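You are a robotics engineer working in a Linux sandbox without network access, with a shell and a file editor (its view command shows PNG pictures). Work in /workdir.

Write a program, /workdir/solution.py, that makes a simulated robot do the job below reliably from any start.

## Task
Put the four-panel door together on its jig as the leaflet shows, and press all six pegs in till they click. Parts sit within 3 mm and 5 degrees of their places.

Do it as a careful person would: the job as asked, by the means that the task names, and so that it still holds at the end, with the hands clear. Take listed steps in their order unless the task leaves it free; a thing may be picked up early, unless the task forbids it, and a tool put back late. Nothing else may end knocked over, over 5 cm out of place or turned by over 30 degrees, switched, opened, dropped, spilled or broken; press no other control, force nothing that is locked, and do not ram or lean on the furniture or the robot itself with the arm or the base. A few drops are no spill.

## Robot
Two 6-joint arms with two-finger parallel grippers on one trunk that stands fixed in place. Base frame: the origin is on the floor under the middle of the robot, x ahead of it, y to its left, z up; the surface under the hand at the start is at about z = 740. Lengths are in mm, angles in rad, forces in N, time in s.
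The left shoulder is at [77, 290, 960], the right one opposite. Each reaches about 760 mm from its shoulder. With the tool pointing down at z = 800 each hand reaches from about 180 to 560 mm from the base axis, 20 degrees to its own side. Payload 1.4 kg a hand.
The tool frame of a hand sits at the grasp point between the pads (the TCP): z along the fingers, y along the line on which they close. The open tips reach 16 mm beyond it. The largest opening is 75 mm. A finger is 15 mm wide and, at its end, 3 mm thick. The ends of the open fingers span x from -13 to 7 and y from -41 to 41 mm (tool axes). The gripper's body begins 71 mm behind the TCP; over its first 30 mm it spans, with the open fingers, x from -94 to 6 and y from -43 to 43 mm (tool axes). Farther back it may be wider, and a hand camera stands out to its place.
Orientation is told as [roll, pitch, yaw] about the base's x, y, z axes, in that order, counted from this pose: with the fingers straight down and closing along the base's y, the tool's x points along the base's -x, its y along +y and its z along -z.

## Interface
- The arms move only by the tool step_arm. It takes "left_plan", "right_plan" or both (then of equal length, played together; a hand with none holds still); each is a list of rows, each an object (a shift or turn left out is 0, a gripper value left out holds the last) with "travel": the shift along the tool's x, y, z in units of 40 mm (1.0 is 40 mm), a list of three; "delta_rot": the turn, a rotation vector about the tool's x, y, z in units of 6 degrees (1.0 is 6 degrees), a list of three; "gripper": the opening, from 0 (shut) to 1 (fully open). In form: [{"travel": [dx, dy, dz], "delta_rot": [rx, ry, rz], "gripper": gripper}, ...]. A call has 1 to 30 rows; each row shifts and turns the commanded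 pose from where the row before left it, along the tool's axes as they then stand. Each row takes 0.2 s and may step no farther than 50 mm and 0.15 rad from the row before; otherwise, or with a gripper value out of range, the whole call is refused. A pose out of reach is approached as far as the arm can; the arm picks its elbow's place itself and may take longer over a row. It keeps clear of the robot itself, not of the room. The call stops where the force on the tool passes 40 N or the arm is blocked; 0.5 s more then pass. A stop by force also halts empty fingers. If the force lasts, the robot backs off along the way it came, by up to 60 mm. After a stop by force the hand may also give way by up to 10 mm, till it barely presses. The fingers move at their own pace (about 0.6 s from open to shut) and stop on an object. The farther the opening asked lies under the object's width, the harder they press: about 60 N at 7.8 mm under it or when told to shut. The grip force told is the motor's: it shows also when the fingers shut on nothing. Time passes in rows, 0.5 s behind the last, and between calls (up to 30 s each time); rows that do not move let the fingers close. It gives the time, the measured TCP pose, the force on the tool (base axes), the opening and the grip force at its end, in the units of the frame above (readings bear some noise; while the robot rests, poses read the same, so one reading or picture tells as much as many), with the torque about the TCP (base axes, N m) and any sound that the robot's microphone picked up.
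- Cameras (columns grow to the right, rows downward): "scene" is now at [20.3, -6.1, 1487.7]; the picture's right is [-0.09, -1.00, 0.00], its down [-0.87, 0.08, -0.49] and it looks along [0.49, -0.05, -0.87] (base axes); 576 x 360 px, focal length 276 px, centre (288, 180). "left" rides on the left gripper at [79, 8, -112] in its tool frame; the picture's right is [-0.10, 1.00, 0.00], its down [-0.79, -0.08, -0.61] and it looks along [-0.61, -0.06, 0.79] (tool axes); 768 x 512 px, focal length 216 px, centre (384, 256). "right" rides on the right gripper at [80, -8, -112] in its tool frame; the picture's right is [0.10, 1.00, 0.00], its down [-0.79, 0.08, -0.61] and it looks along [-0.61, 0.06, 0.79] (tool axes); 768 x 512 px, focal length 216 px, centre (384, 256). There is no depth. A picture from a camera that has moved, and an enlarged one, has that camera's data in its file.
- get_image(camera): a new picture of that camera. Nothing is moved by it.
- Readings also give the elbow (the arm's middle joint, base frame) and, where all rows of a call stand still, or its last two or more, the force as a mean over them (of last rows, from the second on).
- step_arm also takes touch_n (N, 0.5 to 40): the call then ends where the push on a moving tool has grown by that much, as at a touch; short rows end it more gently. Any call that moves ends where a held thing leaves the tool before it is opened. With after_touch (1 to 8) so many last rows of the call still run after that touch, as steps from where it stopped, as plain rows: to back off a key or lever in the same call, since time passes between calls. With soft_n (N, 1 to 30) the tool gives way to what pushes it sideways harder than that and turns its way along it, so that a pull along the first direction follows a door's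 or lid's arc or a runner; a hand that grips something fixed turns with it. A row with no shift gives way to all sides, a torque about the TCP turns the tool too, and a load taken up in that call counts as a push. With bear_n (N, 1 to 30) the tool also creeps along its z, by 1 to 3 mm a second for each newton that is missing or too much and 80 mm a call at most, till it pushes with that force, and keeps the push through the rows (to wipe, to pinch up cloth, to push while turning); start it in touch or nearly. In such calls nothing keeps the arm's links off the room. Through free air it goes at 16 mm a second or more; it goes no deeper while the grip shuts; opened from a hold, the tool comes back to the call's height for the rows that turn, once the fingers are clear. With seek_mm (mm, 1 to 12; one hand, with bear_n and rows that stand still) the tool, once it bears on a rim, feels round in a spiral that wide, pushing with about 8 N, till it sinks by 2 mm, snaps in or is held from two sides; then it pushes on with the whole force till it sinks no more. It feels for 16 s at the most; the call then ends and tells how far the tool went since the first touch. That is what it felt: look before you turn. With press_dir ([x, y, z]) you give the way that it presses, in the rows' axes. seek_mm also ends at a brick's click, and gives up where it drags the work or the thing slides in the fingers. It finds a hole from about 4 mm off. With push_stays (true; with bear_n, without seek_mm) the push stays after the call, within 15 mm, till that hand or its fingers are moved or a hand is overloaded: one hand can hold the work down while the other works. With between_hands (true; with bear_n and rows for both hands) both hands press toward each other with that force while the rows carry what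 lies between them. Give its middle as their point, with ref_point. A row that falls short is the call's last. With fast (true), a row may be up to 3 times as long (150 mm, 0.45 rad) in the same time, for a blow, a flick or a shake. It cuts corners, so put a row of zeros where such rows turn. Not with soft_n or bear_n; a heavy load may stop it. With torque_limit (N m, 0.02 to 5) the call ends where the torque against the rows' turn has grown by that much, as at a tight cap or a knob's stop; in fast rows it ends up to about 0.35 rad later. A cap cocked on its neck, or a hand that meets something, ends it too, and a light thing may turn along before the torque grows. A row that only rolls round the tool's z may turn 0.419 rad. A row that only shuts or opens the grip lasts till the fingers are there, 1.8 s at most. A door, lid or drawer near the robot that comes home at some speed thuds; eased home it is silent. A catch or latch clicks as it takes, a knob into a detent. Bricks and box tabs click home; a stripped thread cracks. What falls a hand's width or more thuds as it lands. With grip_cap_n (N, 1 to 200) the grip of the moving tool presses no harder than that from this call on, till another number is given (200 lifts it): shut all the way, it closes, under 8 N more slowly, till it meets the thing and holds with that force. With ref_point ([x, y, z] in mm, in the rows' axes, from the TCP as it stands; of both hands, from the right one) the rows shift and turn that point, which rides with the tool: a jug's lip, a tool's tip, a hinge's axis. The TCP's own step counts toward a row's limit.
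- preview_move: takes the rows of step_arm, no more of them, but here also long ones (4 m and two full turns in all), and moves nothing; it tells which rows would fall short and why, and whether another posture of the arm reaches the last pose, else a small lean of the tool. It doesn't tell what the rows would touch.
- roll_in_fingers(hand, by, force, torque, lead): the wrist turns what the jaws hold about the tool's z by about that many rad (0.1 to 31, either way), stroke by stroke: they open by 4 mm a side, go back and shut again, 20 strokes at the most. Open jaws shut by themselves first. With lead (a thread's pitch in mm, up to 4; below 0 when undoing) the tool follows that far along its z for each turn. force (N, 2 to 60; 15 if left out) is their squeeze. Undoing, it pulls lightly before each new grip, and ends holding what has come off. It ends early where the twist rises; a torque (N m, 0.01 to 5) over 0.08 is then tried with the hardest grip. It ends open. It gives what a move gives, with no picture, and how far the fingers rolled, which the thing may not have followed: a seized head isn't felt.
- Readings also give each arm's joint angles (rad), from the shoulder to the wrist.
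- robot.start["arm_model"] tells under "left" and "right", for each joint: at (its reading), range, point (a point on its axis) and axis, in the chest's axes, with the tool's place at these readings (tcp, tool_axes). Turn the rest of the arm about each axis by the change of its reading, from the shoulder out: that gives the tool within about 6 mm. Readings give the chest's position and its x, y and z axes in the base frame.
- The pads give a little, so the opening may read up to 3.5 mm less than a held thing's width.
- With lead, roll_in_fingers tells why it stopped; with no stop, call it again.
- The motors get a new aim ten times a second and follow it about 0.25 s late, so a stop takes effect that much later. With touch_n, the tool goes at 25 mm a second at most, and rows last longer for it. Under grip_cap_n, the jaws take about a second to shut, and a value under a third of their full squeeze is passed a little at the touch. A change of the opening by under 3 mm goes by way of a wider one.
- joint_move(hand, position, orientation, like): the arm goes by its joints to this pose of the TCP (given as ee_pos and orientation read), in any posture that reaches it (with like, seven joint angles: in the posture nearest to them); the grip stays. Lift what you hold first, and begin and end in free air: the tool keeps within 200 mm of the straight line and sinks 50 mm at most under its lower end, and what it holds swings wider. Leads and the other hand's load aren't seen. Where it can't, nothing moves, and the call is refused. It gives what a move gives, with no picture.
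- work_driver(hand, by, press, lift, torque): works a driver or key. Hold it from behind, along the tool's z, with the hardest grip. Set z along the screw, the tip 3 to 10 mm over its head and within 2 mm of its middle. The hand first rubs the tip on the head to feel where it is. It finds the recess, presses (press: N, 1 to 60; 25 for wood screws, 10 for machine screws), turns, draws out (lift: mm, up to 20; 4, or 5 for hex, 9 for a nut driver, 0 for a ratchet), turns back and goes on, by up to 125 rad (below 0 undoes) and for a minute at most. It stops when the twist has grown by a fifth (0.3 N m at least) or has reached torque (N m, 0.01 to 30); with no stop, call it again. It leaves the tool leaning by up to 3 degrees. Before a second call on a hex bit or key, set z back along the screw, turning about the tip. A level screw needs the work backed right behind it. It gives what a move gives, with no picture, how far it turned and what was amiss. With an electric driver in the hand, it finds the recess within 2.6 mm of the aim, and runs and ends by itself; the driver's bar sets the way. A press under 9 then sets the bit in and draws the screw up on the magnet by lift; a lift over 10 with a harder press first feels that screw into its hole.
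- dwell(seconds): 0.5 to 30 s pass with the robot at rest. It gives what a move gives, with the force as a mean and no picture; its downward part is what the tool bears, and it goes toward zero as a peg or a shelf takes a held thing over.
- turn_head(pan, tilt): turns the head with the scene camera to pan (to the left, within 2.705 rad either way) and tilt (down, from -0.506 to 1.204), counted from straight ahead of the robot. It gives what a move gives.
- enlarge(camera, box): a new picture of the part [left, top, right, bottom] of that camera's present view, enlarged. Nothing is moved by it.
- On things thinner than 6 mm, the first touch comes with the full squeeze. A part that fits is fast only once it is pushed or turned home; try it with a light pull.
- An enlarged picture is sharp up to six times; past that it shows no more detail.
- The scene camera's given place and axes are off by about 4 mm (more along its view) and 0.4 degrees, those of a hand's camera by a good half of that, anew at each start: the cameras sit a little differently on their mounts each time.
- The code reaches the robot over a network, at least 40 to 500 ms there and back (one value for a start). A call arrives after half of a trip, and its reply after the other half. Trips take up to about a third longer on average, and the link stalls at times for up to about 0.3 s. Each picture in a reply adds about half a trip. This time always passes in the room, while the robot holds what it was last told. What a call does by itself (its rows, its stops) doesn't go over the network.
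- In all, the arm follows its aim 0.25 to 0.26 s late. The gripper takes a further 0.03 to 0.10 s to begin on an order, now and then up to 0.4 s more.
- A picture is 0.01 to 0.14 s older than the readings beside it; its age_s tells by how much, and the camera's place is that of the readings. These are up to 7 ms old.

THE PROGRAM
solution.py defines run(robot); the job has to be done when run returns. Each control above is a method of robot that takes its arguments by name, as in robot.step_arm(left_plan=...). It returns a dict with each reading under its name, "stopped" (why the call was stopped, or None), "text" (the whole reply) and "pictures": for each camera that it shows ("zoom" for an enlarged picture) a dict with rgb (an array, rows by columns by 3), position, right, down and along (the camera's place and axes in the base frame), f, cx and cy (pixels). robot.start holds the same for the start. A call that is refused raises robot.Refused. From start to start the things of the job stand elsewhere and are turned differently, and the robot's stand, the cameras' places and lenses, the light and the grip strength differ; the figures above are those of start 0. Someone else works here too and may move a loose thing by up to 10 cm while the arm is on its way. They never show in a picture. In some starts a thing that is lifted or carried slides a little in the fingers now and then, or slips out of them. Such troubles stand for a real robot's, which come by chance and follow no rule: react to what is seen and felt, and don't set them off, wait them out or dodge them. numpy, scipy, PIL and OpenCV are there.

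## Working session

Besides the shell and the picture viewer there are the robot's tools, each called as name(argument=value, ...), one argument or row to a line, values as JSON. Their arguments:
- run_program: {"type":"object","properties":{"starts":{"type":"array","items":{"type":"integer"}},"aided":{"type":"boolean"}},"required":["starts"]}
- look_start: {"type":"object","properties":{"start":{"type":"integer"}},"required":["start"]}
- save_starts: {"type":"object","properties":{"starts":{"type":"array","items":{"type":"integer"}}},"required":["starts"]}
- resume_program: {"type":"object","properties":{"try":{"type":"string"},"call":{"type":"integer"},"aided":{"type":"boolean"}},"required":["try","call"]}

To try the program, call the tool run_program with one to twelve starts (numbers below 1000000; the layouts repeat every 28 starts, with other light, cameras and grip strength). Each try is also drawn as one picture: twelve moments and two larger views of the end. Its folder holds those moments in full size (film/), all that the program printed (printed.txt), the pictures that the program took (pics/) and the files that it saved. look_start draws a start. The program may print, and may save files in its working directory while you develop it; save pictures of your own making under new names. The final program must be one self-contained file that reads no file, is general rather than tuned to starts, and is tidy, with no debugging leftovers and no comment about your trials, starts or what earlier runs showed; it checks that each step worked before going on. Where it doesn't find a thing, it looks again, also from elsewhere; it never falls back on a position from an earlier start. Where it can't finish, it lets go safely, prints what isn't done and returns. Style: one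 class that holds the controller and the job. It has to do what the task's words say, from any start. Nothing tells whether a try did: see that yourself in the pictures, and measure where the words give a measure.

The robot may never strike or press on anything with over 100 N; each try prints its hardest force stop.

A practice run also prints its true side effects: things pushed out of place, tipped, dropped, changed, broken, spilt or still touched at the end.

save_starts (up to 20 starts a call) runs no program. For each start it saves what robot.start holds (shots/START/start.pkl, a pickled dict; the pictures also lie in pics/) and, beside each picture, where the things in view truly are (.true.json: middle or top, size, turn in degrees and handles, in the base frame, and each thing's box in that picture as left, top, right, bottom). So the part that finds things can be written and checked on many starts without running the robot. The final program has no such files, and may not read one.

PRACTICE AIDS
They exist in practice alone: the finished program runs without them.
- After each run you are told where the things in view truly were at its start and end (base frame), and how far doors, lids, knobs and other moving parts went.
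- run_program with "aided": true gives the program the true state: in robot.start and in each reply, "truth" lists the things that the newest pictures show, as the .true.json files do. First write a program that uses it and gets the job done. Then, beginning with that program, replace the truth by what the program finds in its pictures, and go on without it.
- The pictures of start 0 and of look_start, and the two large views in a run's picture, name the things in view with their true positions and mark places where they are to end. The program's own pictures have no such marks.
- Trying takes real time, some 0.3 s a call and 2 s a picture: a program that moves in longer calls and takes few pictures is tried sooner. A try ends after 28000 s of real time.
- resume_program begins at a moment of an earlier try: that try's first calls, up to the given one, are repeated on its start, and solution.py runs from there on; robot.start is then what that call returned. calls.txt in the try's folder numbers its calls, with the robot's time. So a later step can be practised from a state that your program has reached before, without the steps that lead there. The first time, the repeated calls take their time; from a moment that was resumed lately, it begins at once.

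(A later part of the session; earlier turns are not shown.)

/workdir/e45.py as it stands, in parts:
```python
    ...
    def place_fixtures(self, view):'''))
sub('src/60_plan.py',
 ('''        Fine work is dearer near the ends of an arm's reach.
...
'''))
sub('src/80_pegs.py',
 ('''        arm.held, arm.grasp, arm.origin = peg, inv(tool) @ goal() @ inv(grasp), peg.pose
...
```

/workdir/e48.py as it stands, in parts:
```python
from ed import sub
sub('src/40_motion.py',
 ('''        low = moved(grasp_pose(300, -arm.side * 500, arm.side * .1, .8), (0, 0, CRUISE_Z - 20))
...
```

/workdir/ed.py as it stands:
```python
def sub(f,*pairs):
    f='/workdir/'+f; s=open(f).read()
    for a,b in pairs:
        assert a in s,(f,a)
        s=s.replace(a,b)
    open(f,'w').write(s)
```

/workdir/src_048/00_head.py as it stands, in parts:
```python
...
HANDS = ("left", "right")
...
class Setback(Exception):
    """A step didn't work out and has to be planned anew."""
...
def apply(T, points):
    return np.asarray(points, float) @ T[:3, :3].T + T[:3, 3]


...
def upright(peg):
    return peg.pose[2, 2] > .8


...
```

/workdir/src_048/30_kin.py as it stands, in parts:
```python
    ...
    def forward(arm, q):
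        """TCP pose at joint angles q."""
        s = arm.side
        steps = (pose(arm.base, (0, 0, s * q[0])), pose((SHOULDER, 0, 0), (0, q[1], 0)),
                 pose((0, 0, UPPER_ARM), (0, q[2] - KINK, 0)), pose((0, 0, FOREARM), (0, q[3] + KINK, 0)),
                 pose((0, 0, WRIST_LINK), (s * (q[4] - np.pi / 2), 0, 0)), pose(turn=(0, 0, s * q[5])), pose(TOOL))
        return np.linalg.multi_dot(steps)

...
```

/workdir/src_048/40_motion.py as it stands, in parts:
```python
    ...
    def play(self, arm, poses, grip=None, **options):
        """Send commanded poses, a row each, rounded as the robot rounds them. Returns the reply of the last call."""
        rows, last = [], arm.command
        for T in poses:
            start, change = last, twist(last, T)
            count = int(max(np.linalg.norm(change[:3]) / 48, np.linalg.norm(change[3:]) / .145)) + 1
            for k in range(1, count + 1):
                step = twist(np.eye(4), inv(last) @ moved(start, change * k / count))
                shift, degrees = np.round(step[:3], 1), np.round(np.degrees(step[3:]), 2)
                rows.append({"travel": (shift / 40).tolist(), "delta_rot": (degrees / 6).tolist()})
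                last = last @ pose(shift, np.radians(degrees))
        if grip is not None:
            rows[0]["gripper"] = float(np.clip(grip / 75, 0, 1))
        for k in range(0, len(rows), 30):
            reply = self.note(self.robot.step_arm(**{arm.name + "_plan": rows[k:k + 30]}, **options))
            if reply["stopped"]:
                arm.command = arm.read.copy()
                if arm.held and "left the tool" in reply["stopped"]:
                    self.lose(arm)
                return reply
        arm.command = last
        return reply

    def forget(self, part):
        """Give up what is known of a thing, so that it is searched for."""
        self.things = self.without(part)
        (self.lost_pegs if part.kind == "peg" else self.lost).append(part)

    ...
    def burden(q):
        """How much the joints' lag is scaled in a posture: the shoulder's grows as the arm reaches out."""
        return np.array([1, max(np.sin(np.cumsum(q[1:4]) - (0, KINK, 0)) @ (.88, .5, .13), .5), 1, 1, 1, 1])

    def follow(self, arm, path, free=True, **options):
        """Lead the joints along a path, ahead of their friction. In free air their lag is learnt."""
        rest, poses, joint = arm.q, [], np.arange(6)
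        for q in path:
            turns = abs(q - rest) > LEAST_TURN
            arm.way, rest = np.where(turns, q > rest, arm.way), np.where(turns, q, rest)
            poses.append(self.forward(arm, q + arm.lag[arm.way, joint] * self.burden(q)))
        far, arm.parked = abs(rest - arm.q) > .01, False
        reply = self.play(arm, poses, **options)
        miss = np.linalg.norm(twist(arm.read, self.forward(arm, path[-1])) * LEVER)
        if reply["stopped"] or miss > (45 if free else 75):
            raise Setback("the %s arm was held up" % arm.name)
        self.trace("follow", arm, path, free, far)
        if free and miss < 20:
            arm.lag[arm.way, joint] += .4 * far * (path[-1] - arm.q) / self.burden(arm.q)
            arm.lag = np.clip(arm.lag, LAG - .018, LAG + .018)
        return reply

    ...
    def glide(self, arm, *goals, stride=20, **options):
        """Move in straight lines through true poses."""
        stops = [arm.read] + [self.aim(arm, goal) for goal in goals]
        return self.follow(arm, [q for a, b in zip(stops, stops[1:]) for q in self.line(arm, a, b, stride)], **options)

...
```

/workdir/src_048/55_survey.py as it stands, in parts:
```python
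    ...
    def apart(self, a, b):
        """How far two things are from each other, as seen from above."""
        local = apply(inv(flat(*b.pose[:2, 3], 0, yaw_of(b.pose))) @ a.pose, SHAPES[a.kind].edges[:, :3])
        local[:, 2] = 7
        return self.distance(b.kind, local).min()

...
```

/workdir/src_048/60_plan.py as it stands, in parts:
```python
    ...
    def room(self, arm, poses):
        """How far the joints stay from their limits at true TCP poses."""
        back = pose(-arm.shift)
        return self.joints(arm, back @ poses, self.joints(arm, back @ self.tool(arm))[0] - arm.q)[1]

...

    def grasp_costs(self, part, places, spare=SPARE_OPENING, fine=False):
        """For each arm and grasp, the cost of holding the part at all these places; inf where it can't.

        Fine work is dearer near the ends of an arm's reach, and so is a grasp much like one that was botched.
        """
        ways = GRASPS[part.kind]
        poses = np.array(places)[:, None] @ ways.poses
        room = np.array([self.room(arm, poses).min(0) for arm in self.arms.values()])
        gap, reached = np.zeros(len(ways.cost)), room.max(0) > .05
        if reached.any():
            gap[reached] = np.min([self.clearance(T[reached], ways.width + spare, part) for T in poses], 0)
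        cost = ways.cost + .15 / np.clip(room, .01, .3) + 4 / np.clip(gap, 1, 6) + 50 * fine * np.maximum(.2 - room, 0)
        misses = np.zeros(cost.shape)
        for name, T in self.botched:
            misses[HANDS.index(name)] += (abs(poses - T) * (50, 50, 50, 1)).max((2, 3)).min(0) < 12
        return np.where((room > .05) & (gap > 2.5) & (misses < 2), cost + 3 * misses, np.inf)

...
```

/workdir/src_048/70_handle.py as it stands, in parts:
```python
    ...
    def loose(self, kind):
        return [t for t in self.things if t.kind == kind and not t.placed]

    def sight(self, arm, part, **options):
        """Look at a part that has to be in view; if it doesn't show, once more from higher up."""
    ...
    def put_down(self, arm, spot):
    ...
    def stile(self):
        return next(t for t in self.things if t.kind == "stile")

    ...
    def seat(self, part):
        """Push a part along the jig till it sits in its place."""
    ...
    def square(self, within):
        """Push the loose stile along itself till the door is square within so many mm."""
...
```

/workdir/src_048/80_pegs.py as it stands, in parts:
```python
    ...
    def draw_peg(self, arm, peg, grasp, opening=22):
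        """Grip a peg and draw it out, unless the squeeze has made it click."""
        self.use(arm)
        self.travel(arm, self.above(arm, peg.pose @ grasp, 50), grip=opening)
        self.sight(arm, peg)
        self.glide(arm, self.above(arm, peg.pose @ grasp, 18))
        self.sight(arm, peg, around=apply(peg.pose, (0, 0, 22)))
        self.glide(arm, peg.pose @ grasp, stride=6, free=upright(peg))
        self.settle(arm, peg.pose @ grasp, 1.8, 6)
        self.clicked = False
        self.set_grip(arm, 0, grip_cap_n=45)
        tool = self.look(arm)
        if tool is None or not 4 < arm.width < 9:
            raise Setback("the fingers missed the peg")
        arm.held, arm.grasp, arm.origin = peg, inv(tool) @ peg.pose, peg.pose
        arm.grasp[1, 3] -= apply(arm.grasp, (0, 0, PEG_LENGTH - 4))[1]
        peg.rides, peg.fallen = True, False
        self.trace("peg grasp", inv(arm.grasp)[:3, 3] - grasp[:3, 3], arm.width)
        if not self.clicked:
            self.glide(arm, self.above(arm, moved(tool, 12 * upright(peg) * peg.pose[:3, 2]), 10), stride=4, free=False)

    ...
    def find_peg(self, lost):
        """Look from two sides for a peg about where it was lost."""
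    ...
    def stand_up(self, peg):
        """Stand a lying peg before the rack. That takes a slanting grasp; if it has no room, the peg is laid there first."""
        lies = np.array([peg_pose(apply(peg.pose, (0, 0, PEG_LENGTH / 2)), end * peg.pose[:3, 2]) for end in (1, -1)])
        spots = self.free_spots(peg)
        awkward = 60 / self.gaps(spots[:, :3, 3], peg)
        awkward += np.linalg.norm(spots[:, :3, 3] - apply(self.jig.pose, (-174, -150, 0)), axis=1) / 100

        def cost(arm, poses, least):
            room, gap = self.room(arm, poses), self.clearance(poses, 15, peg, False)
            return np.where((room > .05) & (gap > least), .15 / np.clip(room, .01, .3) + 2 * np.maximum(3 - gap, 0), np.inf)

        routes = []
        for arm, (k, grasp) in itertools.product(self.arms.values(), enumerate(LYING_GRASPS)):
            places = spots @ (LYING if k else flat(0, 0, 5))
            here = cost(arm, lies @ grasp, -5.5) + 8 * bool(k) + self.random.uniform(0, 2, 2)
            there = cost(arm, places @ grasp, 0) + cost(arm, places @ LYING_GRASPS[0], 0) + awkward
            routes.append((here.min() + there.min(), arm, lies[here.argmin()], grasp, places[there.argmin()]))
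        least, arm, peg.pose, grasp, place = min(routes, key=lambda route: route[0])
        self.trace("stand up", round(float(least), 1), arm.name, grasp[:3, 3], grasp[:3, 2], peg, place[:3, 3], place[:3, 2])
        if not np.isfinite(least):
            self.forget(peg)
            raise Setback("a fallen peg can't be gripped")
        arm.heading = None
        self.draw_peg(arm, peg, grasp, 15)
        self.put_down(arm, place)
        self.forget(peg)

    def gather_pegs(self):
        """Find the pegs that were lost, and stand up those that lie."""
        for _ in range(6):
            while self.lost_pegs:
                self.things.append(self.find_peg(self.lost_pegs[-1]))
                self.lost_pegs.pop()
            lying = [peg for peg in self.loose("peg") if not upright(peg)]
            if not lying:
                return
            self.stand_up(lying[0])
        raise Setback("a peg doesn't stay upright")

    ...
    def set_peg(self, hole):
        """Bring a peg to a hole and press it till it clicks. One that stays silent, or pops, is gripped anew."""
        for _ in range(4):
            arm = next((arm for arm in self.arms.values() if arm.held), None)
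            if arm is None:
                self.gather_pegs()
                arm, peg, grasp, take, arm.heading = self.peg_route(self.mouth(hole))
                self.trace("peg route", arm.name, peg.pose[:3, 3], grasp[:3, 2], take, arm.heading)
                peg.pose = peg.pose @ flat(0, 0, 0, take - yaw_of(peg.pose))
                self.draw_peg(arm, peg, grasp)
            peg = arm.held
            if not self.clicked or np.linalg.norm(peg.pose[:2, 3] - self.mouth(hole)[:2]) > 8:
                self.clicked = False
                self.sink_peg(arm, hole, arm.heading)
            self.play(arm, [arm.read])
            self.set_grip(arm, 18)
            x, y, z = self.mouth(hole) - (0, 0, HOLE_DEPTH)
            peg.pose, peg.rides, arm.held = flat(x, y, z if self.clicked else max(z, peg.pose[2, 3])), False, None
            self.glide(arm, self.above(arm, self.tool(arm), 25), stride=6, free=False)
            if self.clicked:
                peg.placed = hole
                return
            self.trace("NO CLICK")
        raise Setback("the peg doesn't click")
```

```bash
cd /workdir && cat > e49.py <<'E'
from ed import sub
sub('src/40_motion.py',
('''            if reply["stopped"]:
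                arm.command = arm.read.copy()
                if arm.held and "left the tool" in reply["stopped"]:
''','''            if reply["stopped"] or "short by" in reply["text"]:
                arm.command = arm.read.copy()
                if arm.held and "left the tool" in reply["text"] + str(reply["stopped"]):
'''),
('''            poses.append(self.forward(arm, q + arm.lag[arm.way, joint] * self.burden(q)))
''','''            ahead = q + arm.lag[arm.way, joint] * self.burden(q)
            poses.append(self.forward(arm, np.clip(ahead, arm.limits[:, 0] + .015, arm.limits[:, 1] - .015)))
'''))
sub('src/40_motion.py',('''"left the tool" in reply["text"] + str(reply["stopped"]):''','''"left the tool" in (reply["stopped"] or ""):'''))
sub('src/60_plan.py',
('''    def grasp_costs(self''','''    def misses(self, arm, poses):
        """How often a grasp much like each of these was botched."""
        botched = np.array([T for name, T in self.botched if name == arm.name]).reshape(-1, 4, 4)
        return ((abs(poses[..., None, :, :] - botched) * (50, 50, 50, 1)).max((-2, -1)) < 12).sum(-1)

    def grasp_costs(self'''),
('''        misses = np.zeros(cost.shape)
        for name, T in self.botched:
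            misses[HANDS.index(name)] += (abs(poses - T) * (50, 50, 50, 1)).max((2, 3)).min(0) < 12
''','''        misses = np.array([self.misses(arm, poses).max(0) for arm in self.arms.values()])
'''))
sub('src/80_pegs.py',
('''        self.sight(arm, peg, around=apply(peg.pose, (0, 0, 22)))
        self.glide(arm, peg.pose @ grasp, stride=6, free=upright(peg))
''','''        self.sight(arm, peg, around=apply(peg.pose, (0, 0, 22)))
        if self.room(arm, peg.pose @ grasp) < 0:
            raise Setback("the peg lies differently")
        self.glide(arm, peg.pose @ grasp, stride=6, free=upright(peg))
'''),
('''            here = cost(arm, lies @ grasp, -5.5) + 8 * bool(k) + self.random.uniform(0, 2, 2)
''','''            here = cost(arm, lies @ grasp, -5.5) + 8 * (bool(k) + self.misses(arm, lies @ grasp)) + self.random.uniform(0, 2, 2)
'''),
('''        if not np.isfinite(least):
            self.forget(peg)
            raise Setback("a fallen peg can't be gripped")
        arm.heading = None
        self.draw_peg(arm, peg, grasp, 15)
        self.put_down(arm, place)
''','''        arm.heading = None
        self.stile().seated &= self.apart(peg, self.jig) > 0
        self.botched.append((arm.name, peg.pose @ grasp))
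        try:
            if not np.isfinite(least):
                raise Setback("a fallen peg can't be gripped")
            self.draw_peg(arm, peg, grasp, 15)
        except Setback:
            if not arm.held:
                self.forget(peg)
            raise
        self.botched.pop()
        self.put_down(arm, place)
'''),
('''                self.gather_pegs()
''','''                self.gather_pegs()
                if not self.stile().seated:
                    self.square(1.5)
                    self.seat(self.stile())
'''))
E
python3 e49.py && grep -n "def apart" -A12 src/*.py && grep -n "def without" -A4 src/*.py && grep -n "def racked" -A6 src/*.py
```

```text
src/55_survey.py:20:    def apart(self, a, b):
src/55_survey.py-21-        """How far two things are from each other, as seen from above."""
src/55_survey.py-22-        local = apply(inv(flat(*b.pose[:2, 3], 0, yaw_of(b.pose))) @ a.pose, SHAPES[a.kind].edges[:, :3])
src/55_survey.py-23-        local[:, 2] = 7
src/55_survey.py-24-        return self.distance(b.kind, local).min()
src/55_survey.py-25-
src/55_survey.py-26-    def without(self, *things):
src/55_survey.py-27-        return [t for t in self.things if not any(t is other for other in things)]
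src/55_survey.py-28-
src/55_survey.py-29-    def map_table(self):
src/55_survey.py-30-        """Enlarged pictures from the head, and how much each cell of the table's map looks like each material."""
src/55_survey.py-31-        whole = self.picture("scene")
src/55_survey.py-32-        camera = self.camera_pose(whole)
src/55_survey.py:26:    def without(self, *things):
src/55_survey.py-27-        return [t for t in self.things if not any(t is other for other in things)]
src/55_survey.py-28-
src/55_survey.py-29-    def map_table(self):
src/55_survey.py-30-        """Enlarged pictures from the head, and how much each cell of the table's map looks like each material."""
src/55_survey.py:184:    def racked(self):
src/55_survey.py-185-        """The pegs that stand in the rack."""
src/55_survey.py-186-        return [t for t in self.loose("peg")
src/55_survey.py-187-                if not t.rides and self.distance("rack", apply(inv(self.rack.pose) @ t.pose, (0, 0, 3))) < 0]
src/55_survey.py-188-
src/55_survey.py-189-    def place_fixtures(self, view):
src/55_survey.py-190-        """Take note of where the jig and the rack stand. If one has moved, so has all that is on it."""
```

```bash
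cd /workdir && cat > e50.py <<'E'
from ed import sub
sub('src/80_pegs.py',
('''        arm.heading = None
        self.stile().seated &= self.apart(peg, self.jig) > 0
        self.botched.append((arm.name, peg.pose @ grasp))
        try:
            if not np.isfinite(least):
                raise Setback("a fallen peg can't be gripped")
            self.draw_peg(arm, peg, grasp, 15)
        except Setback:
            if not arm.held:
                self.forget(peg)
            raise
        self.botched.pop()
''','''        if not np.isfinite(least):
            raise Setback("a fallen peg can't be gripped")
        arm.heading = None
        self.stile().seated &= self.apart(peg, self.jig) > 0
        self.botched.append((arm.name, peg.pose @ grasp))
        self.draw_peg(arm, peg, grasp, 15)
        self.botched.pop()
'''),
('''        """Find the pegs that were lost, and stand up those that lie."""
        for _ in range(6):
            while self.lost_pegs:
                self.things.append(self.find_peg(self.lost_pegs[-1]))
                self.lost_pegs.pop()
            lying = [peg for peg in self.loose("peg") if not upright(peg)]
            if not lying:
                return
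            self.stand_up(lying[0])
''','''        """Find the pegs that were lost, and stand up those that lie. One that was left lying may have rolled."""
        for _ in range(8):
            for peg in itertools.filterfalse(upright, self.loose("peg")):
                self.forget(peg)
            if not self.lost_pegs:
                return
            peg = self.find_peg(self.lost_pegs[-1])
            self.lost_pegs.pop()
            self.things.append(peg)
            if not upright(peg):
                self.stand_up(peg)
'''))
E
python3 e50.py && cat src/55_survey.py && cat src/75_fetch.py
```

```text
    # ---------------------------------------------------------------- finding things

    @staticmethod
    def distance(kind, points):
        """Signed distance of points, in a thing's own axes, from its blocks."""
        planes, points = SHAPES[kind].planes, np.asarray(points)
        depths = planes[..., :3] @ points.reshape(-1, 3).T + planes[..., 3:]
        return depths.max(1).min(0).reshape(points.shape[:-1])

    def footprint(self, t, level=9):
        """Distance of each cell of the table's map from a thing."""
        local = apply(inv(t.pose), TABLE_MAP)
        local[..., 2] = level
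        near = np.hypot(local[..., 0], local[..., 1]) < SHAPES[t.kind].radius + 40
        away = np.full(near.shape, 40.0)
        away[near] = self.distance(t.kind, local[near])
        return away

    def apart(self, a, b):
        """How far two things are from each other, as seen from above."""
        local = apply(inv(flat(*b.pose[:2, 3], 0, yaw_of(b.pose))) @ a.pose, SHAPES[a.kind].edges[:, :3])
        local[:, 2] = 7
        return self.distance(b.kind, local).min()

    def without(self, *things):
        return [t for t in self.things if not any(t is other for other in things)]

    def map_table(self):
        """Enlarged pictures from the head, and how much each cell of the table's map looks like each material."""
        whole = self.picture("scene")
        camera = self.camera_pose(whole)
        tiles = [self.picture("scene", whole, camera, (x, y, TABLE_Z), 3)
                 for x, side in ((640, 480), (310, 440)) for y in (-side, 0, side)]
        for picture in [whole] + tiles:
            pixel = self.project(picture, camera, TABLE_MAP)
            inside = ((pixel > 2) & (pixel < np.array(picture["rgb"].shape[1::-1]) - 2)).all(-1)
            seen = self.sample(cv2.GaussianBlur(picture["image"], (0, 0), .7), pixel)
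            image = seen if picture is whole else np.where(inside[..., None], seen, image)
        colour = self.chroma(image)
        image *= np.exp(4.9 - np.median(colour[..., 2][self.mismatch(colour, TABLE) < 2]))
        return SimpleNamespace(whole=whole, tiles=tiles, camera=camera, image=image, maps=self.likeness({"image": image}, .3))

    def matches(self, kind, layers, yaws):
        """For each cell, how well a thing of this kind fits there, and at which yaw.

        Each layer is a map with the band of distances from the thing in which it should be high.
        """
        reach = int(SHAPES[kind].radius / CELL) + 8
        steps = np.arange(-reach, reach + 1) * CELL
        scores = []
        for yaw in yaws:
            score = 0
            for layer, level, low, high in layers:
                cells = np.stack(np.broadcast_arrays(steps[:, None], steps[None], level), -1)
                away = self.distance(kind, apply(flat(0, 0, 0, -yaw), cells))
                band = ((away > low) & (away < high)).astype(np.float32)
                score = score + cv2.filter2D(layer, -1, band / band.sum(), borderType=cv2.BORDER_CONSTANT)
            scores.append(score / len(layers))
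        return np.max(scores, 0), np.asarray(yaws)[np.argmax(scores, 0)]

    def match_at(self, kind, score, yaw, doubt):
        cell = np.unravel_index(score.argmax(), score.shape)
        return thing(kind, flat(*TABLE_MAP[cell][:2], TABLE_Z, yaw[cell]), doubt)

    def find_fixtures(self, view):
        """The jig, the rack and the pegs that stand in it; None unless they show clearly."""
        table, dark = view.maps[..., TABLE], view.maps[..., [MAT, RACK, PEG]].sum(-1)
        wood = view.maps[..., WOOD] + view.maps[..., ORANGE]
        score, yaw = self.matches("jig", [(dark + wood, 4, -np.inf, 0), (wood, 12, -np.inf, 0), (table, 4, 4, 14)],
                                  np.arange(-.6, .61, .05))
        jig = self.match_at("jig", score, yaw, TOUCHED)
        outside = self.footprint(jig, 4) > 6
        score, yaw = self.matches("rack", [(dark * outside, 9, -np.inf, 0), (table, 9, 7, 13)], np.arange(0, np.pi, .06))
        rack = self.match_at("rack", score, yaw, TOUCHED)
        self.fit(view.tiles, view.camera, np.zeros((6, 6)), [jig, rack], [jig, rack], (5, 3, 2))
        if not (self.seen(jig) and self.seen(rack)):
            return None
        jig.doubt, rack.doubt = None, RESTING
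        return [jig, rack] + [thing("peg", T, STANDS / 2) for T in rack.pose @ SOCKETS]

    def find_parts(self, view):
        """The missing parts that show on the map, lying flat on the table or the jig's board."""
        fixed, wanted = [t for t in self.things if not t.rides], {kind: self.missing(kind) for kind in GRASPS}
        free = np.min([self.footprint(t, 14 if t is self.jig else 9) for t in fixed if t.kind != "peg"], 0) > 4
        board = self.footprint(self.jig, 4) < 8
        ground = view.maps[..., TABLE] + view.maps[..., MAT] * board
        wood = view.maps[..., WOOD] + view.maps[..., RACK] * ~board
        scores = {kind: self.matches(kind, [((view.maps[..., ORANGE] if kind == "panel" else wood) * free, 9, -np.inf, 1),
                                            (np.maximum(ground, .7 * ~free), 9, 8, 14)], np.arange(0, np.pi, np.pi / 48))
                  for kind in wanted if wanted[kind]}
        parts = []
        for _ in range(2 * sum(wanted.values())):
            kinds = [kind for kind in scores if sum(t.kind == kind for t in parts) < wanted[kind]]
            kind = max(kinds, key=lambda kind: scores[kind][0].max(), default=None)
            if kind is None or scores[kind][0].max() < .65:
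                break
            part = self.match_at(kind, *scores[kind], TOUCHED)
            if self.distance("jig", apply(inv(self.jig.pose) @ part.pose, (0, 0, 4))) < 0:
                part.pose[2, 3], part.fallen = TABLE_Z + BOARD, True
            self.fit(view.tiles, view.camera, np.zeros((6, 6)), fixed + parts + [part], [part], (5, 3, 2))
            self.trace("found", part, round(float(scores[kind][0].max()), 2), part.found, part.shown)
            taken = self.footprint(part) < 8
            for other in scores if self.seen(part) else [kind]:
                scores[other][0][taken] = 0
            if self.seen(part):
                part.doubt = RESTING
                parts.append(part)
        return parts

    def face_stile(self, view, stile):
        """Turn the stile's axes so that its holes, and so its groove, are at +x."""
        spots = np.array([(x, k * RAIL_PITCH + y, THICK) for x in (5.7, 7.7, 9.7) for y in (-2, 0, 2) for k in (-1, 0, 1)])
        shade = [0, 0]
        for tile in view.tiles:
            pixels = self.project(tile, view.camera, apply(stile.pose, [spots, spots * (-1, 1, 1)]))
            inside = ((pixels > 2) & (pixels < np.array(tile["rgb"].shape[1::-1]) - 2)).all((0, 2))
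            shade += (self.sample(tile["image"], pixels).mean(-1) * inside).sum(1)
        if shade[1] < shade[0]:
            stile.pose = stile.pose @ flat(0, 0, 0, np.pi)

    def map_clutter(self, view):
        """Signed distance of each cell from whatever else stands about, and from the table's edge."""
        odd = self.mismatch(self.chroma(cv2.blur(view.image, (3, 3))), TABLE) > 2.5
        known = [self.footprint(t, 4 if t.kind == "jig" else 9) for t in self.things if not t.rides]
        odd &= (np.min(known, 0) > 16) & (TABLE_MAP[..., 0] > 300)
        odd = cv2.morphologyEx(odd.astype(np.uint8), cv2.MORPH_CLOSE, np.ones((3, 3)))
        _, labels, stats, _ = cv2.connectedComponentsWithStats(cv2.morphologyEx(odd, cv2.MORPH_OPEN, np.ones((4, 4))))
        odd = ((stats[labels, cv2.CC_STAT_AREA] * CELL ** 2 > 3000) & (labels > 0)).astype(np.uint8)
        return CELL * (cv2.distanceTransform(1 - odd, cv2.DIST_L2, 5) - cv2.distanceTransform(odd, cv2.DIST_L2, 5))

    def ground(self, points, things):
        """The height of what lies under each of these points."""
        sky = points.mean(0) + (0, 0, 3e4)
        return sky[2] + self.cast(sky, points - sky, things)[0] * (points - sky)[:, 2]

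    def rested(self, kind, x, y, yaw, things, roll=0):
        """The pose in which a part, rolled about its length and let down, comes to rest on these things."""
        rolled = pose(turn=(roll, 0, 0) if kind == "rail" else (0, roll, 0)) @ pose((0, 0, -THICK / 2))
        points = apply(rolled, SHAPES[kind].edges[:, :3])
        least = self.ground(apply(flat(x, y, TABLE_Z, yaw), points), things) - points[:, 2]
        slopes = [(-.2, .2) if roll else (None, None)] * 2
        z, dx, dy = linprog((1, 0, 0), -np.c_[np.ones(len(points)), points[:, :2]], -least, bounds=[(0, None)] + slopes).x
        return flat(x, y, z, yaw) @ pose(turn=np.arctan([dy, -dx, 0])) @ rolled

    def lean_on(self, part, things, eye):
        """Move a part along the line of sight, which a picture leaves open, till it just touches what is under it."""
        shifts = np.arange(-15, 40)[:, None] * unit(eye - part.pose[:3, 3])
        points = apply(part.pose, SHAPES[part.kind].edges[::2, :3]) + shifts[:, None]
        gaps = [points[..., 2] - TABLE_Z] + [self.distance(t.kind, apply(inv(t.pose), points)) for t in things]
        part.pose = moved(part.pose, shifts[np.argmax(np.min(gaps, (0, 2)) > -1.5)])

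    def search(self, view, lost, things):
        """Find a part about where it was lost, though it may lean or lie on these things; None if it doesn't show."""
        middle = np.r_[lost.pose[:2, 3], TABLE_Z + THICK]
        pictures = [self.picture("scene", view.whole, view.camera, middle, 3 if lost.kind == "stile" else 4)]
        near = [thing(t.kind, t.pose, RESTING) for t in things if np.linalg.norm(t.pose[:3, 3] - middle) < 380]

        def explained(extra, tracked, reaches):
            self.fit(pictures, view.camera, np.zeros((6, 6)), near + extra, tracked, reaches)
            for t in tracked:
                t.doubt = None
            return sum(t.found for t in tracked)

        before, best, most = explained([], near, (5, 3, 2)), None, 20
        spread = np.linspace(0, 1 + lost.searches % 3, 400)[:, None] ** .7 * (40, 40, .6)
        rolls, lost.searches = itertools.cycle((0, .9, 0, -.9, 0, np.pi / 2)), lost.searches + 1
        for (x, y, yaw), roll in zip(self.random.normal((*middle[:2], yaw_of(lost.pose)), spread), rolls):
            part = thing(lost.kind, self.rested(lost.kind, x, y, yaw, near, roll), LEANS * (2, 2, .5, 1, 1, 2))
            if explained([part], [part], (5, 3, 2)) > max(most, .6 * part.shown):
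                self.lean_on(part, near, view.camera[:3, 3])
                gain = explained([part], near + [part], (2,)) - before
                if gain > max(most, .5 * part.shown):
                    best, most = part, gain
                    if gain > .85 * part.shown:
                        break
        self.trace("searched", lost, best, most, best and (best.found, best.shown))
        if best:
            best.fallen = apply(best.pose, SHAPES[best.kind].corners)[:, 2].max() > TABLE_Z + THICK + 5 or best.pose[2, 2] < .8
            best.pose = best.pose if best.fallen else flat(*best.pose[:2, 3], TABLE_Z, yaw_of(best.pose))
            best.doubt = LEANS / 2 if best.fallen else RESTING
        return best

    def racked(self):
        """The pegs that stand in the rack."""
        return [t for t in self.loose("peg")
                if not t.rides and self.distance("rack", apply(inv(self.rack.pose) @ t.pose, (0, 0, 3))) < 0]

    def place_fixtures(self, view):
        """Take note of where the jig and the rack stand. If one has moved, so has all that is on it."""
        found = self.find_fixtures(view)
        if not self.things and not found:
            raise Setback("the jig and the peg rack can't be made out")
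        self.things = self.things or found
        self.jig, self.rack = self.things[:2]
        for old, new, load in zip(self.things, found or (), ([t for t in self.things if t.placed], self.racked())):
            T = new.pose @ flat(0, 0, 0, np.pi * (new.pose[:3, 0] @ old.pose[:3, 0] < 0))
            if np.linalg.norm(twist(old.surveyed, T) * LEVER) > 3.5:
                self.trace("MOVED", old.kind, twist(old.surveyed, T) * (1, 1, 1, 57, 57, 57), twist(old.pose, T)[:2])
                old.surveyed = T
                for t in load + [old]:
                    t.pose = T @ inv(old.pose) @ t.pose
                for arm in self.arms.values():
                    arm.oriented &= old is self.rack

    def missing(self, kind):
        return sum(slot[0] == kind for slot in SLOTS) - sum(t.kind == kind for t in self.things)

    def survey(self):
        """Look over the table, with the arms out of the way, for every part that isn't on the jig yet.

        A part that may be hidden under a held or a fallen one is taken to lie where it lay.
        """
        for arm in self.arms.values():
            if not arm.parked:
                self.park(arm)
        self.note(self.robot.turn_head(pan=.12 * np.sin(2 * self.surveys), tilt=1.0 - .06 * np.sin(1.3 * self.surveys)))
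        self.surveys += 1
        view = self.map_table()
        self.place_fixtures(view)
        for arm in self.arms.values():
            if arm.held:
                arm.held.pose = self.tool(arm) @ arm.grasp
        covers = self.lost + [t for t in self.things if t.rides or t.fallen]
        known = [t for kind in GRASPS for t in self.loose(kind) if all(self.apart(t, cover) > 60 for cover in covers)]
        self.things, fresh = self.without(*known), []
        for part in self.find_parts(view):
            same = [t for t in known if t.kind == part.kind and np.linalg.norm(t.pose[:3, 3] - part.pose[:3, 3]) < 6
                    and abs(np.sin(yaw_of(t.pose) - yaw_of(part.pose))) < .06]
            self.things += same[:1] or [part]
            fresh += [part] * (not same)
        for lost in self.lost:
            doubtful = [t for t in fresh if t.kind == lost.kind and min(self.apart(t, other) for other in self.without(t)) < 5]
            if doubtful or self.missing(lost.kind):
                doubtful = doubtful[:1] * (not self.missing(lost.kind))
                part = self.search(view, (doubtful + [lost])[0], self.without(*doubtful))
                if part:
                    self.things, fresh = self.without(*doubtful) + [part], fresh + [part]
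        self.lost.sort(key=lambda lost: -min((self.apart(t, lost) for t in fresh if t.kind == lost.kind), default=0))
        self.lost = [t for kind in GRASPS for t in [t for t in self.lost if t.kind == kind][:self.missing(kind)]]
        for part in fresh:
            if part.kind == "stile":
                self.face_stile(view, part)
        self.clutter = self.map_clutter(view)

    def read_grooves(self, arm, rail, tool, end):
        """Tell from the notches beside one of its tenons which sides of a rail are grooved; None if unclear."""
        camera = tool @ arm.mount
        picture = self.picture(arm.name, self.robot.start["pictures"][arm.name], camera, apply(rail.pose, (end * 55, 0, 9)), 5)
        ys, zs = np.arange(12.2, 16.1, .25), np.arange(15.5, 2, -.25)
< truncated lines 251-277 >
...arm, rail, tool, views[k][0])
            if rail.groove is not None:
                return True
            cost[side] += [3 * (end == views[k][0]) for end, _, _ in views]
            cost[side, k] = np.inf
        return False

    # ---------------------------------------------------------------- pushing far parts within reach

    @staticmethod
    def pusher(kind, rake=None):
        """The shut fingertips as a means to push, or the far end of the stile, held at the TCP pose rake.

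        Its axes lie on the table, x pointing outward. It has stances for pushes to the right and to the left,
        and three outlines, as complex numbers: the least and the most that meets a part, and what must clear it.
        """
        if rake is None:
            leans = np.arange(-.3, .8, .15)
            stances = np.array([[pose(turn=(0, -lean, 0)) @ DOWN @ flat(0, 0, 0, turn) for lean in leans]
                                for turn in (-np.pi / 2, np.pi / 2)])
            stances[..., :3, 3] = (0, 0, 5) - stances[..., :3, :3] @ (.75, 0, 16)
            return SimpleNamespace(rake=False, stances=stances, awkward=.2 * abs(leans - .2), slants=(.45, 1.57, 2.7),
                                   outlines=[-np.linspace(0, length, 3) + 0j for length in (0, 8, 16)], radius=5,
                                   friction=.65, opening=0, edges=np.zeros((0, 3)))
        side = -np.sign(rake[1, 3])
        hold = inv(flat(0, side * 129, 0, side * np.pi / 2)) @ rake
        pitches = np.arange(.22, .72, .06)
        stances = np.array([[pose((0, 0, -1), (0, pitch, 0)) @ hold for pitch in pitches]] * 2)
        lengths = (16, 34, 75) if kind == "panel" else (26, 52, 75)
        return SimpleNamespace(
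            rake=True, stances=stances, awkward=pitches - .22, slants=(.95, 1.57, 2.2), radius=3, friction=.18, opening=34,
            outlines=[(np.linspace(0, -length, 7)[:, None] + (14j, -14j)).ravel() for length in lengths],
            edges=apply(inv(hold), [(x, y, 0) for x in range(5, -240, -14) for y in (-17, 17)]))

    def stance_costs(self, arm, pusher, places, heading, left, part):
        """The TCP poses with the pusher at places in each stance, and what a push costs there."""
        poses = flats(places.real, places.imag, TABLE_Z, heading)[..., None, :, :] @ pusher.stances[left]
        room = np.minimum(self.room(arm, poses) / .2, 1)
        gap, near = np.zeros(room.shape), room > (.15 if pusher.rake else .4)
        gap[near] = self.clearance(poses[near], pusher.opening, part, False, pusher.edges) / 10
        cost = 2 - np.minimum(room, gap) + 5 * np.maximum(.45 - room, 0) + pusher.awkward
        return poses, np.where(gap > .45, cost, 100)

    def strokes(self, kind, pusher, headings, yaws):
        """Straight pushes of a part that lies at the origin at these yaws, each with two ways it may turn out."""
        heading, left, slant, share = (a.ravel() for a in np.meshgrid(
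            range(len(headings)), (0, 1), pusher.slants, np.linspace(-.8, .8, 5), indexing="ij"))
        facing = np.exp(1j * headings[heading])
        way, axes = facing * np.exp(1j * slant * (2 * left - 1)), np.exp(1j * yaws)[:, None]
        corners = SHAPES[kind].corners
        half, spread = corners[:, :2].max(0), np.linalg.norm(corners[corners[:, 2] == 0][0, :2])

        def gap(z):
            return self.distance(kind, np.stack([z.real, z.imag, np.full(z.shape, 9)], -1)) - pusher.radius

        breadth = abs((way / axes).imag) * half[0] + abs((way / axes).real) * half[1]
        start = way * (1j * share * breadth - 180) - facing * pusher.outlines[0].mean()
        for _ in range(20):
            start += way * np.maximum(gap((start[..., None] + facing[:, None] * pusher.outlines[2]) / axes[..., None]).min(-1) - 8, 0)
        points = np.array([(start + aside * way)[..., None] + facing[:, None] * outline
                           for aside, outline in zip((-3j, 3j), pusher.outlines)])
        shift, yaw, ends = np.zeros(points.shape[:-1], complex), np.zeros(points.shape[:-1]) + yaws[:, None], []
        for length in range(1, 121):
            axes = np.exp(1j * yaw)
            at = (points + (way * length - shift)[..., None]) / axes[..., None]
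            at = np.take_along_axis(at, gap(at).argmin(-1)[..., None], -1)[..., 0]
            normal = np.exp(1j * np.angle(gap(at - .5) - gap(at + .5) + 1j * (gap(at - .5j) - gap(at + .5j))))
            lever = 1j * (at + pusher.radius * normal) / spread
            sticking = way / axes - lever * (way / axes * lever.conj()).real / (1 + abs(lever) ** 2)
            force = normal * np.exp(1j * np.clip(np.angle(sticking / normal), -pusher.friction, pusher.friction))
            spin = (force * lever.conj()).real
            size = np.maximum(-gap(at), 0) / np.maximum(((force + lever * spin) / normal).real, .3)
            shift, yaw = shift + size * force * axes, yaw + size * spin / spread
            if length in (25, 45, 75, 120):
                ends.append((heading, left, start, start + way * length, shift, yaw))
        return SimpleNamespace(**{name: np.concatenate(column, -1) for name, column in zip(
            ("heading", "left", "start", "end", "shift", "yaw"), zip(*ends))})

    @staticmethod
    def cells(chart, x, y, shift=0j, yaw=0):
        """Where in a chart's flattened tables the poses lie that are so far from x and y."""
        (nx, ny, turns), corner = chart.blocked.shape, chart.places[0, 0]
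        i, j = (np.clip(np.rint(d / 10), 0, n - 1).astype(np.int32)
                for d, n in ((x + shift.real - corner.real, nx), (y + shift.imag - corner.imag, ny)))
        return i * ny * turns + np.rint(np.multiply(yaw, turns / np.pi)).astype(np.int32) % turns + j * turns

    def stroke_costs(self, chart, strokes, x, y, yaws):
        """The cost of every push of the part at these poses."""
        table = (2 * strokes.heading + strokes.left).astype(np.int32) * chart.places.size
        cost = np.maximum(*[chart.costs.take(self.cells(chart, x, y, at) // chart.blocked.shape[2] + table)
                            for at in (strokes.start, strokes.end)])
        halfway = self.cells(chart, x, y, strokes.shift.mean(0) / 2, (yaws[:, None] + strokes.yaw.mean(0)) / 2)
        return cost + abs(strokes.end - strokes.start).astype(np.float32) / 200 + chart.blocked.take(halfway)

    def push_chart(self, arm, pusher, part, relief):
        """For the poses round a part: how many pushes it takes till it can be gripped. relief is what other means take."""
        x, y = part.pose[0, 3] + np.arange(-140, 101, 10)[:, None], part.pose[1, 3] + np.arange(-380, 381, 10)
        yaws = np.arange(18) * np.pi / 18
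        poses = flats(x[..., None], y[:, None], TABLE_Z, yaws)
        half = SHAPES[part.kind].corners[:, :2].max(0)
        rim = np.array([(a * half[0], b * half[1], 6, 1) for a in (-1, -.5, 0, .5, 1) for b in (-1, -.5, 0, .5, 1)
                        if max(abs(a), abs(b)) == 1])
        gap = self.gaps((poses @ rim.T).swapaxes(-1, -2)[..., :3], part).min(-1)
        chart = SimpleNamespace(
            arm=arm, rake=pusher.rake, places=x + 1j * y, blocked=np.clip(6 - gap, 0, 12).astype(np.float32) / 2,
            headings=np.arctan2(*(part.pose[:3, 3] - arm.base)[1::-1]) + np.arange(-2, 3) * .33 - .2 * arm.side * pusher.rake)
        chart.blocked[[0, -1]] = chart.blocked[:, [0, -1]] = 30
        chart.costs = np.array([self.stance_costs(arm, pusher, chart.places, heading, left, part)[1].min(-1)
                                for heading in chart.headings for left in (0, 1)], np.float32)
        ready, ways = np.zeros(gap.shape, bool), GRASPS[part.kind]
        for taker, grasp in itertools.product(self.arms.values(), ways.poses[ways.handy]):
            tried = ~ready & (gap > 0) & (abs(chart.places - complex(*taker.base[:2])) < 720)[..., None]
            tried[tried] = self.room(taker, poses[tried] @ grasp) > .15
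            ready[tried] = self.clearance(poses[tried] @ grasp, ways.width + SPARE_OPENING, part) > 4
        strokes, x, y = self.strokes(part.kind, pusher, chart.headings, yaws), x[..., None, None], y[:, None, None]
        cost = self.stroke_costs(chart, strokes, x, y, yaws)
        first, second = (self.cells(chart, x, y, *outcome) for outcome in zip(strokes.shift, strokes.yaw))
        steps = np.where(ready, 0, relief)
        for _ in range(20):
            chart.steps = gaussian_filter(steps + chart.blocked, .6, mode=("nearest", "nearest", "wrap")).astype(np.float32)
            steps = np.array([(c + (chart.steps.take(a) + chart.steps.take(b)) / 2).min(-1) for c, a, b in zip(cost, first, second)])
            steps = np.where(ready, 0, np.minimum(steps, relief))
        chart.relieved = (steps == relief) & (steps < 30)
        chart.cost = self.best_stroke(chart, pusher, part).cost
        chart.rank = chart.cost + .5 * pusher.rake + 2 * self.futile.count((part.kind, arm.name, pusher.rake))
        return chart

    def best_chart(self, part):
        """The chart of the arm and the means by which a part is soonest fetched, if need be in a relay with others."""
        charts, means, ways, relief = [], [], GRASPS["stile"], 30.0
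        for rake, arm in itertools.product((None, ways.poses[ways.rakes][0]), self.arms.values()):
            distance = np.linalg.norm(part.pose[:2, 3] - arm.base[:2])
            if distance < 700 if rake is None else (500 < distance < 820 and part.kind != "stile" and self.loose("stile")):
                means.append((arm, self.pusher(part.kind, rake)))
        for enough in (4.5, 10):
            for arm, pusher in means:
                if all(chart.rank > enough for chart in charts):
                    charts.append(self.push_chart(arm, pusher, part, relief))
                    self.trace("chart", arm.name, charts[-1].rake, round(float(charts[-1].rank), 1))
            relief = np.min([chart.steps + 2 for chart in charts], 0, initial=30)
        if not any(np.isfinite(chart.cost) for chart in charts):
            raise Setback("the %s lies beyond reach" % part.kind)
        return min(charts, key=lambda chart: chart.rank)

    def best_stroke(self, chart, pusher, part):
        """The most useful push: its cost, the TCP poses along it, its heading, and where it should leave the part."""
        (x, y), yaws = part.pose[:2, 3], np.array([yaw_of(part.pose)])
        strokes = self.strokes(part.kind, pusher, chart.headings, yaws)
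        goals, yaw = complex(x, y) + strokes.shift[:, 0], strokes.yaw[:, 0]
        at = (goals - chart.places[0, 0]) / 10
        cost = self.stroke_costs(chart, strokes, x, y, yaws)[0] + np.mean(map_coordinates(
            chart.steps, [at.real, at.imag, yaw * 18 / np.pi], order=1, mode="grid-wrap"), 0)
        cost[(abs(strokes.shift[:, 0]) + 30 * abs(yaw - yaws)).mean(0) < 10] = np.inf
        for k in np.argsort(cost)[:60]:
            line, heading = complex(x, y) + np.linspace(strokes.start[0, k], strokes.end[0, k], 7), chart.headings[strokes.heading[k]]
            poses, costs = self.stance_costs(chart.arm, pusher, line, heading, strokes.left[k], part)
            poses = poses[:, costs.max(0).argmin()]
            if max(cost[k], costs.max(0).min()) < 30 and self.clearance(poses[:1], pusher.opening, None, False, pusher.edges)[0] > 2:
                self.trace("stroke", round(float(cost[k]), 1), line[[0, -1]].view(float), round(np.degrees(heading)), costs.max(0).argmin(), round(costs.max(0).min(), 2))
                goal = flat(goals[:, k].mean().real, goals[:, k].mean().imag, TABLE_Z, yaw[:, k].mean())
                return SimpleNamespace(cost=cost[k], poses=poses, heading=heading, goal=goal)
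        return SimpleNamespace(cost=np.inf)

    def stroke(self, arm, part, poses, heading):
        """Come in from the robot's side, lower the pusher beside a part, push, and leave. Returns whether it got through."""
        inward = np.array([-140 * np.cos(heading), -140 * np.sin(heading), 35]) * bool(arm.held)
        ahead = unit(poses[-1, :3, 3] - poses[0, :3, 3])
        self.use(arm)
        self.travel(arm, self.above(arm, moved(poses[0], inward), 65), grip=0)
        self.look(arm)
        self.glide(arm, self.above(arm, poses[0], 60), self.above(arm, poses[0], 26))
        planned = part.pose
        self.look(arm, [part])
        poses = flat(*part.pose[:2, 3] - planned[:2, 3]) @ poses
        self.glide(arm, poses[0], stride=8, free=False)
        self.trace("lowered", twist(poses[0], self.tool(arm)) * (1, 1, 1, 57, 57, 57))
        self.glide(arm, *poses[1:], stride=8, free=False)
        short = (poses[-1, :3, 3] - self.tool(arm)[:3, 3]) @ ahead
        self.trace("pushed", twist(poses[-1], self.tool(arm)) * (1, 1, 1, 57, 57, 57))
        through = bool(short < 16)
        back = moved(poses[-1], -ahead * (10 if through else 10 + short))
        clear = self.above(arm, back, 60)
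        self.glide(arm, *[moved(poses[-1], ahead * max(short, 0))] * through, back, clear, moved(clear, inward),
                   stride=12, free=False)
        return through

    def fetch(self, part):
        """Push a part that can't be gripped where it lies, stroke by stroke, till it can or other means are due."""
        self.botched.clear()
        chart, expected = self.best_chart(part), part.pose
        arm, lain, through = chart.arm, [], True
        if chart.rake:
            costs = np.where(GRASPS["stile"].rakes & np.array([[other is arm] for other in self.arms.values()]), 0, np.inf)
            self.bring("stile", lambda stile: {(None, 0): costs})
        for count in range(16):
            if count or chart.rake:
                self.survey()
                part = min(self.loose(part.kind), key=lambda t: np.linalg.norm(t.pose[:3, 3] - expected[:3, 3]), default=None)
                if part is None:
                    raise Setback("a part is lost from sight")
                self.trace("stroked", part.pose[:2, 3], round(np.degrees(yaw_of(part.pose))), twist(expected, part.pose)[:2],
                           round(np.degrees(wrap(2 * (yaw_of(part.pose) - yaw_of(expected))) / 2)))
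            if self.grasp_costs(part, [part.pose]).min() < 4 + count / 2:
                break
            lain.append(np.r_[part.pose[:2, 3], 20 * np.cos(2 * yaw_of(part.pose)), 20 * np.sin(2 * yaw_of(part.pose))])
            if count > through and np.ptp(lain[-2 - through:], axis=0).max() < 8:
                self.futile.append((part.kind, arm.name, chart.rake))
                break
            stroke = self.best_stroke(chart, self.pusher(part.kind, inv(arm.grasp) if arm.held else None), part)
            relieved = count and chart.relieved.take(self.cells(chart, *part.pose[:2, 3], 0j, yaw_of(part.pose)))
            if relieved or stroke.cost > chart.cost + (4 if count else 20):
                break
            through, expected = self.stroke(arm, part, stroke.poses, stroke.heading), stroke.goal
        if arm.held:
            self.release(arm)
```

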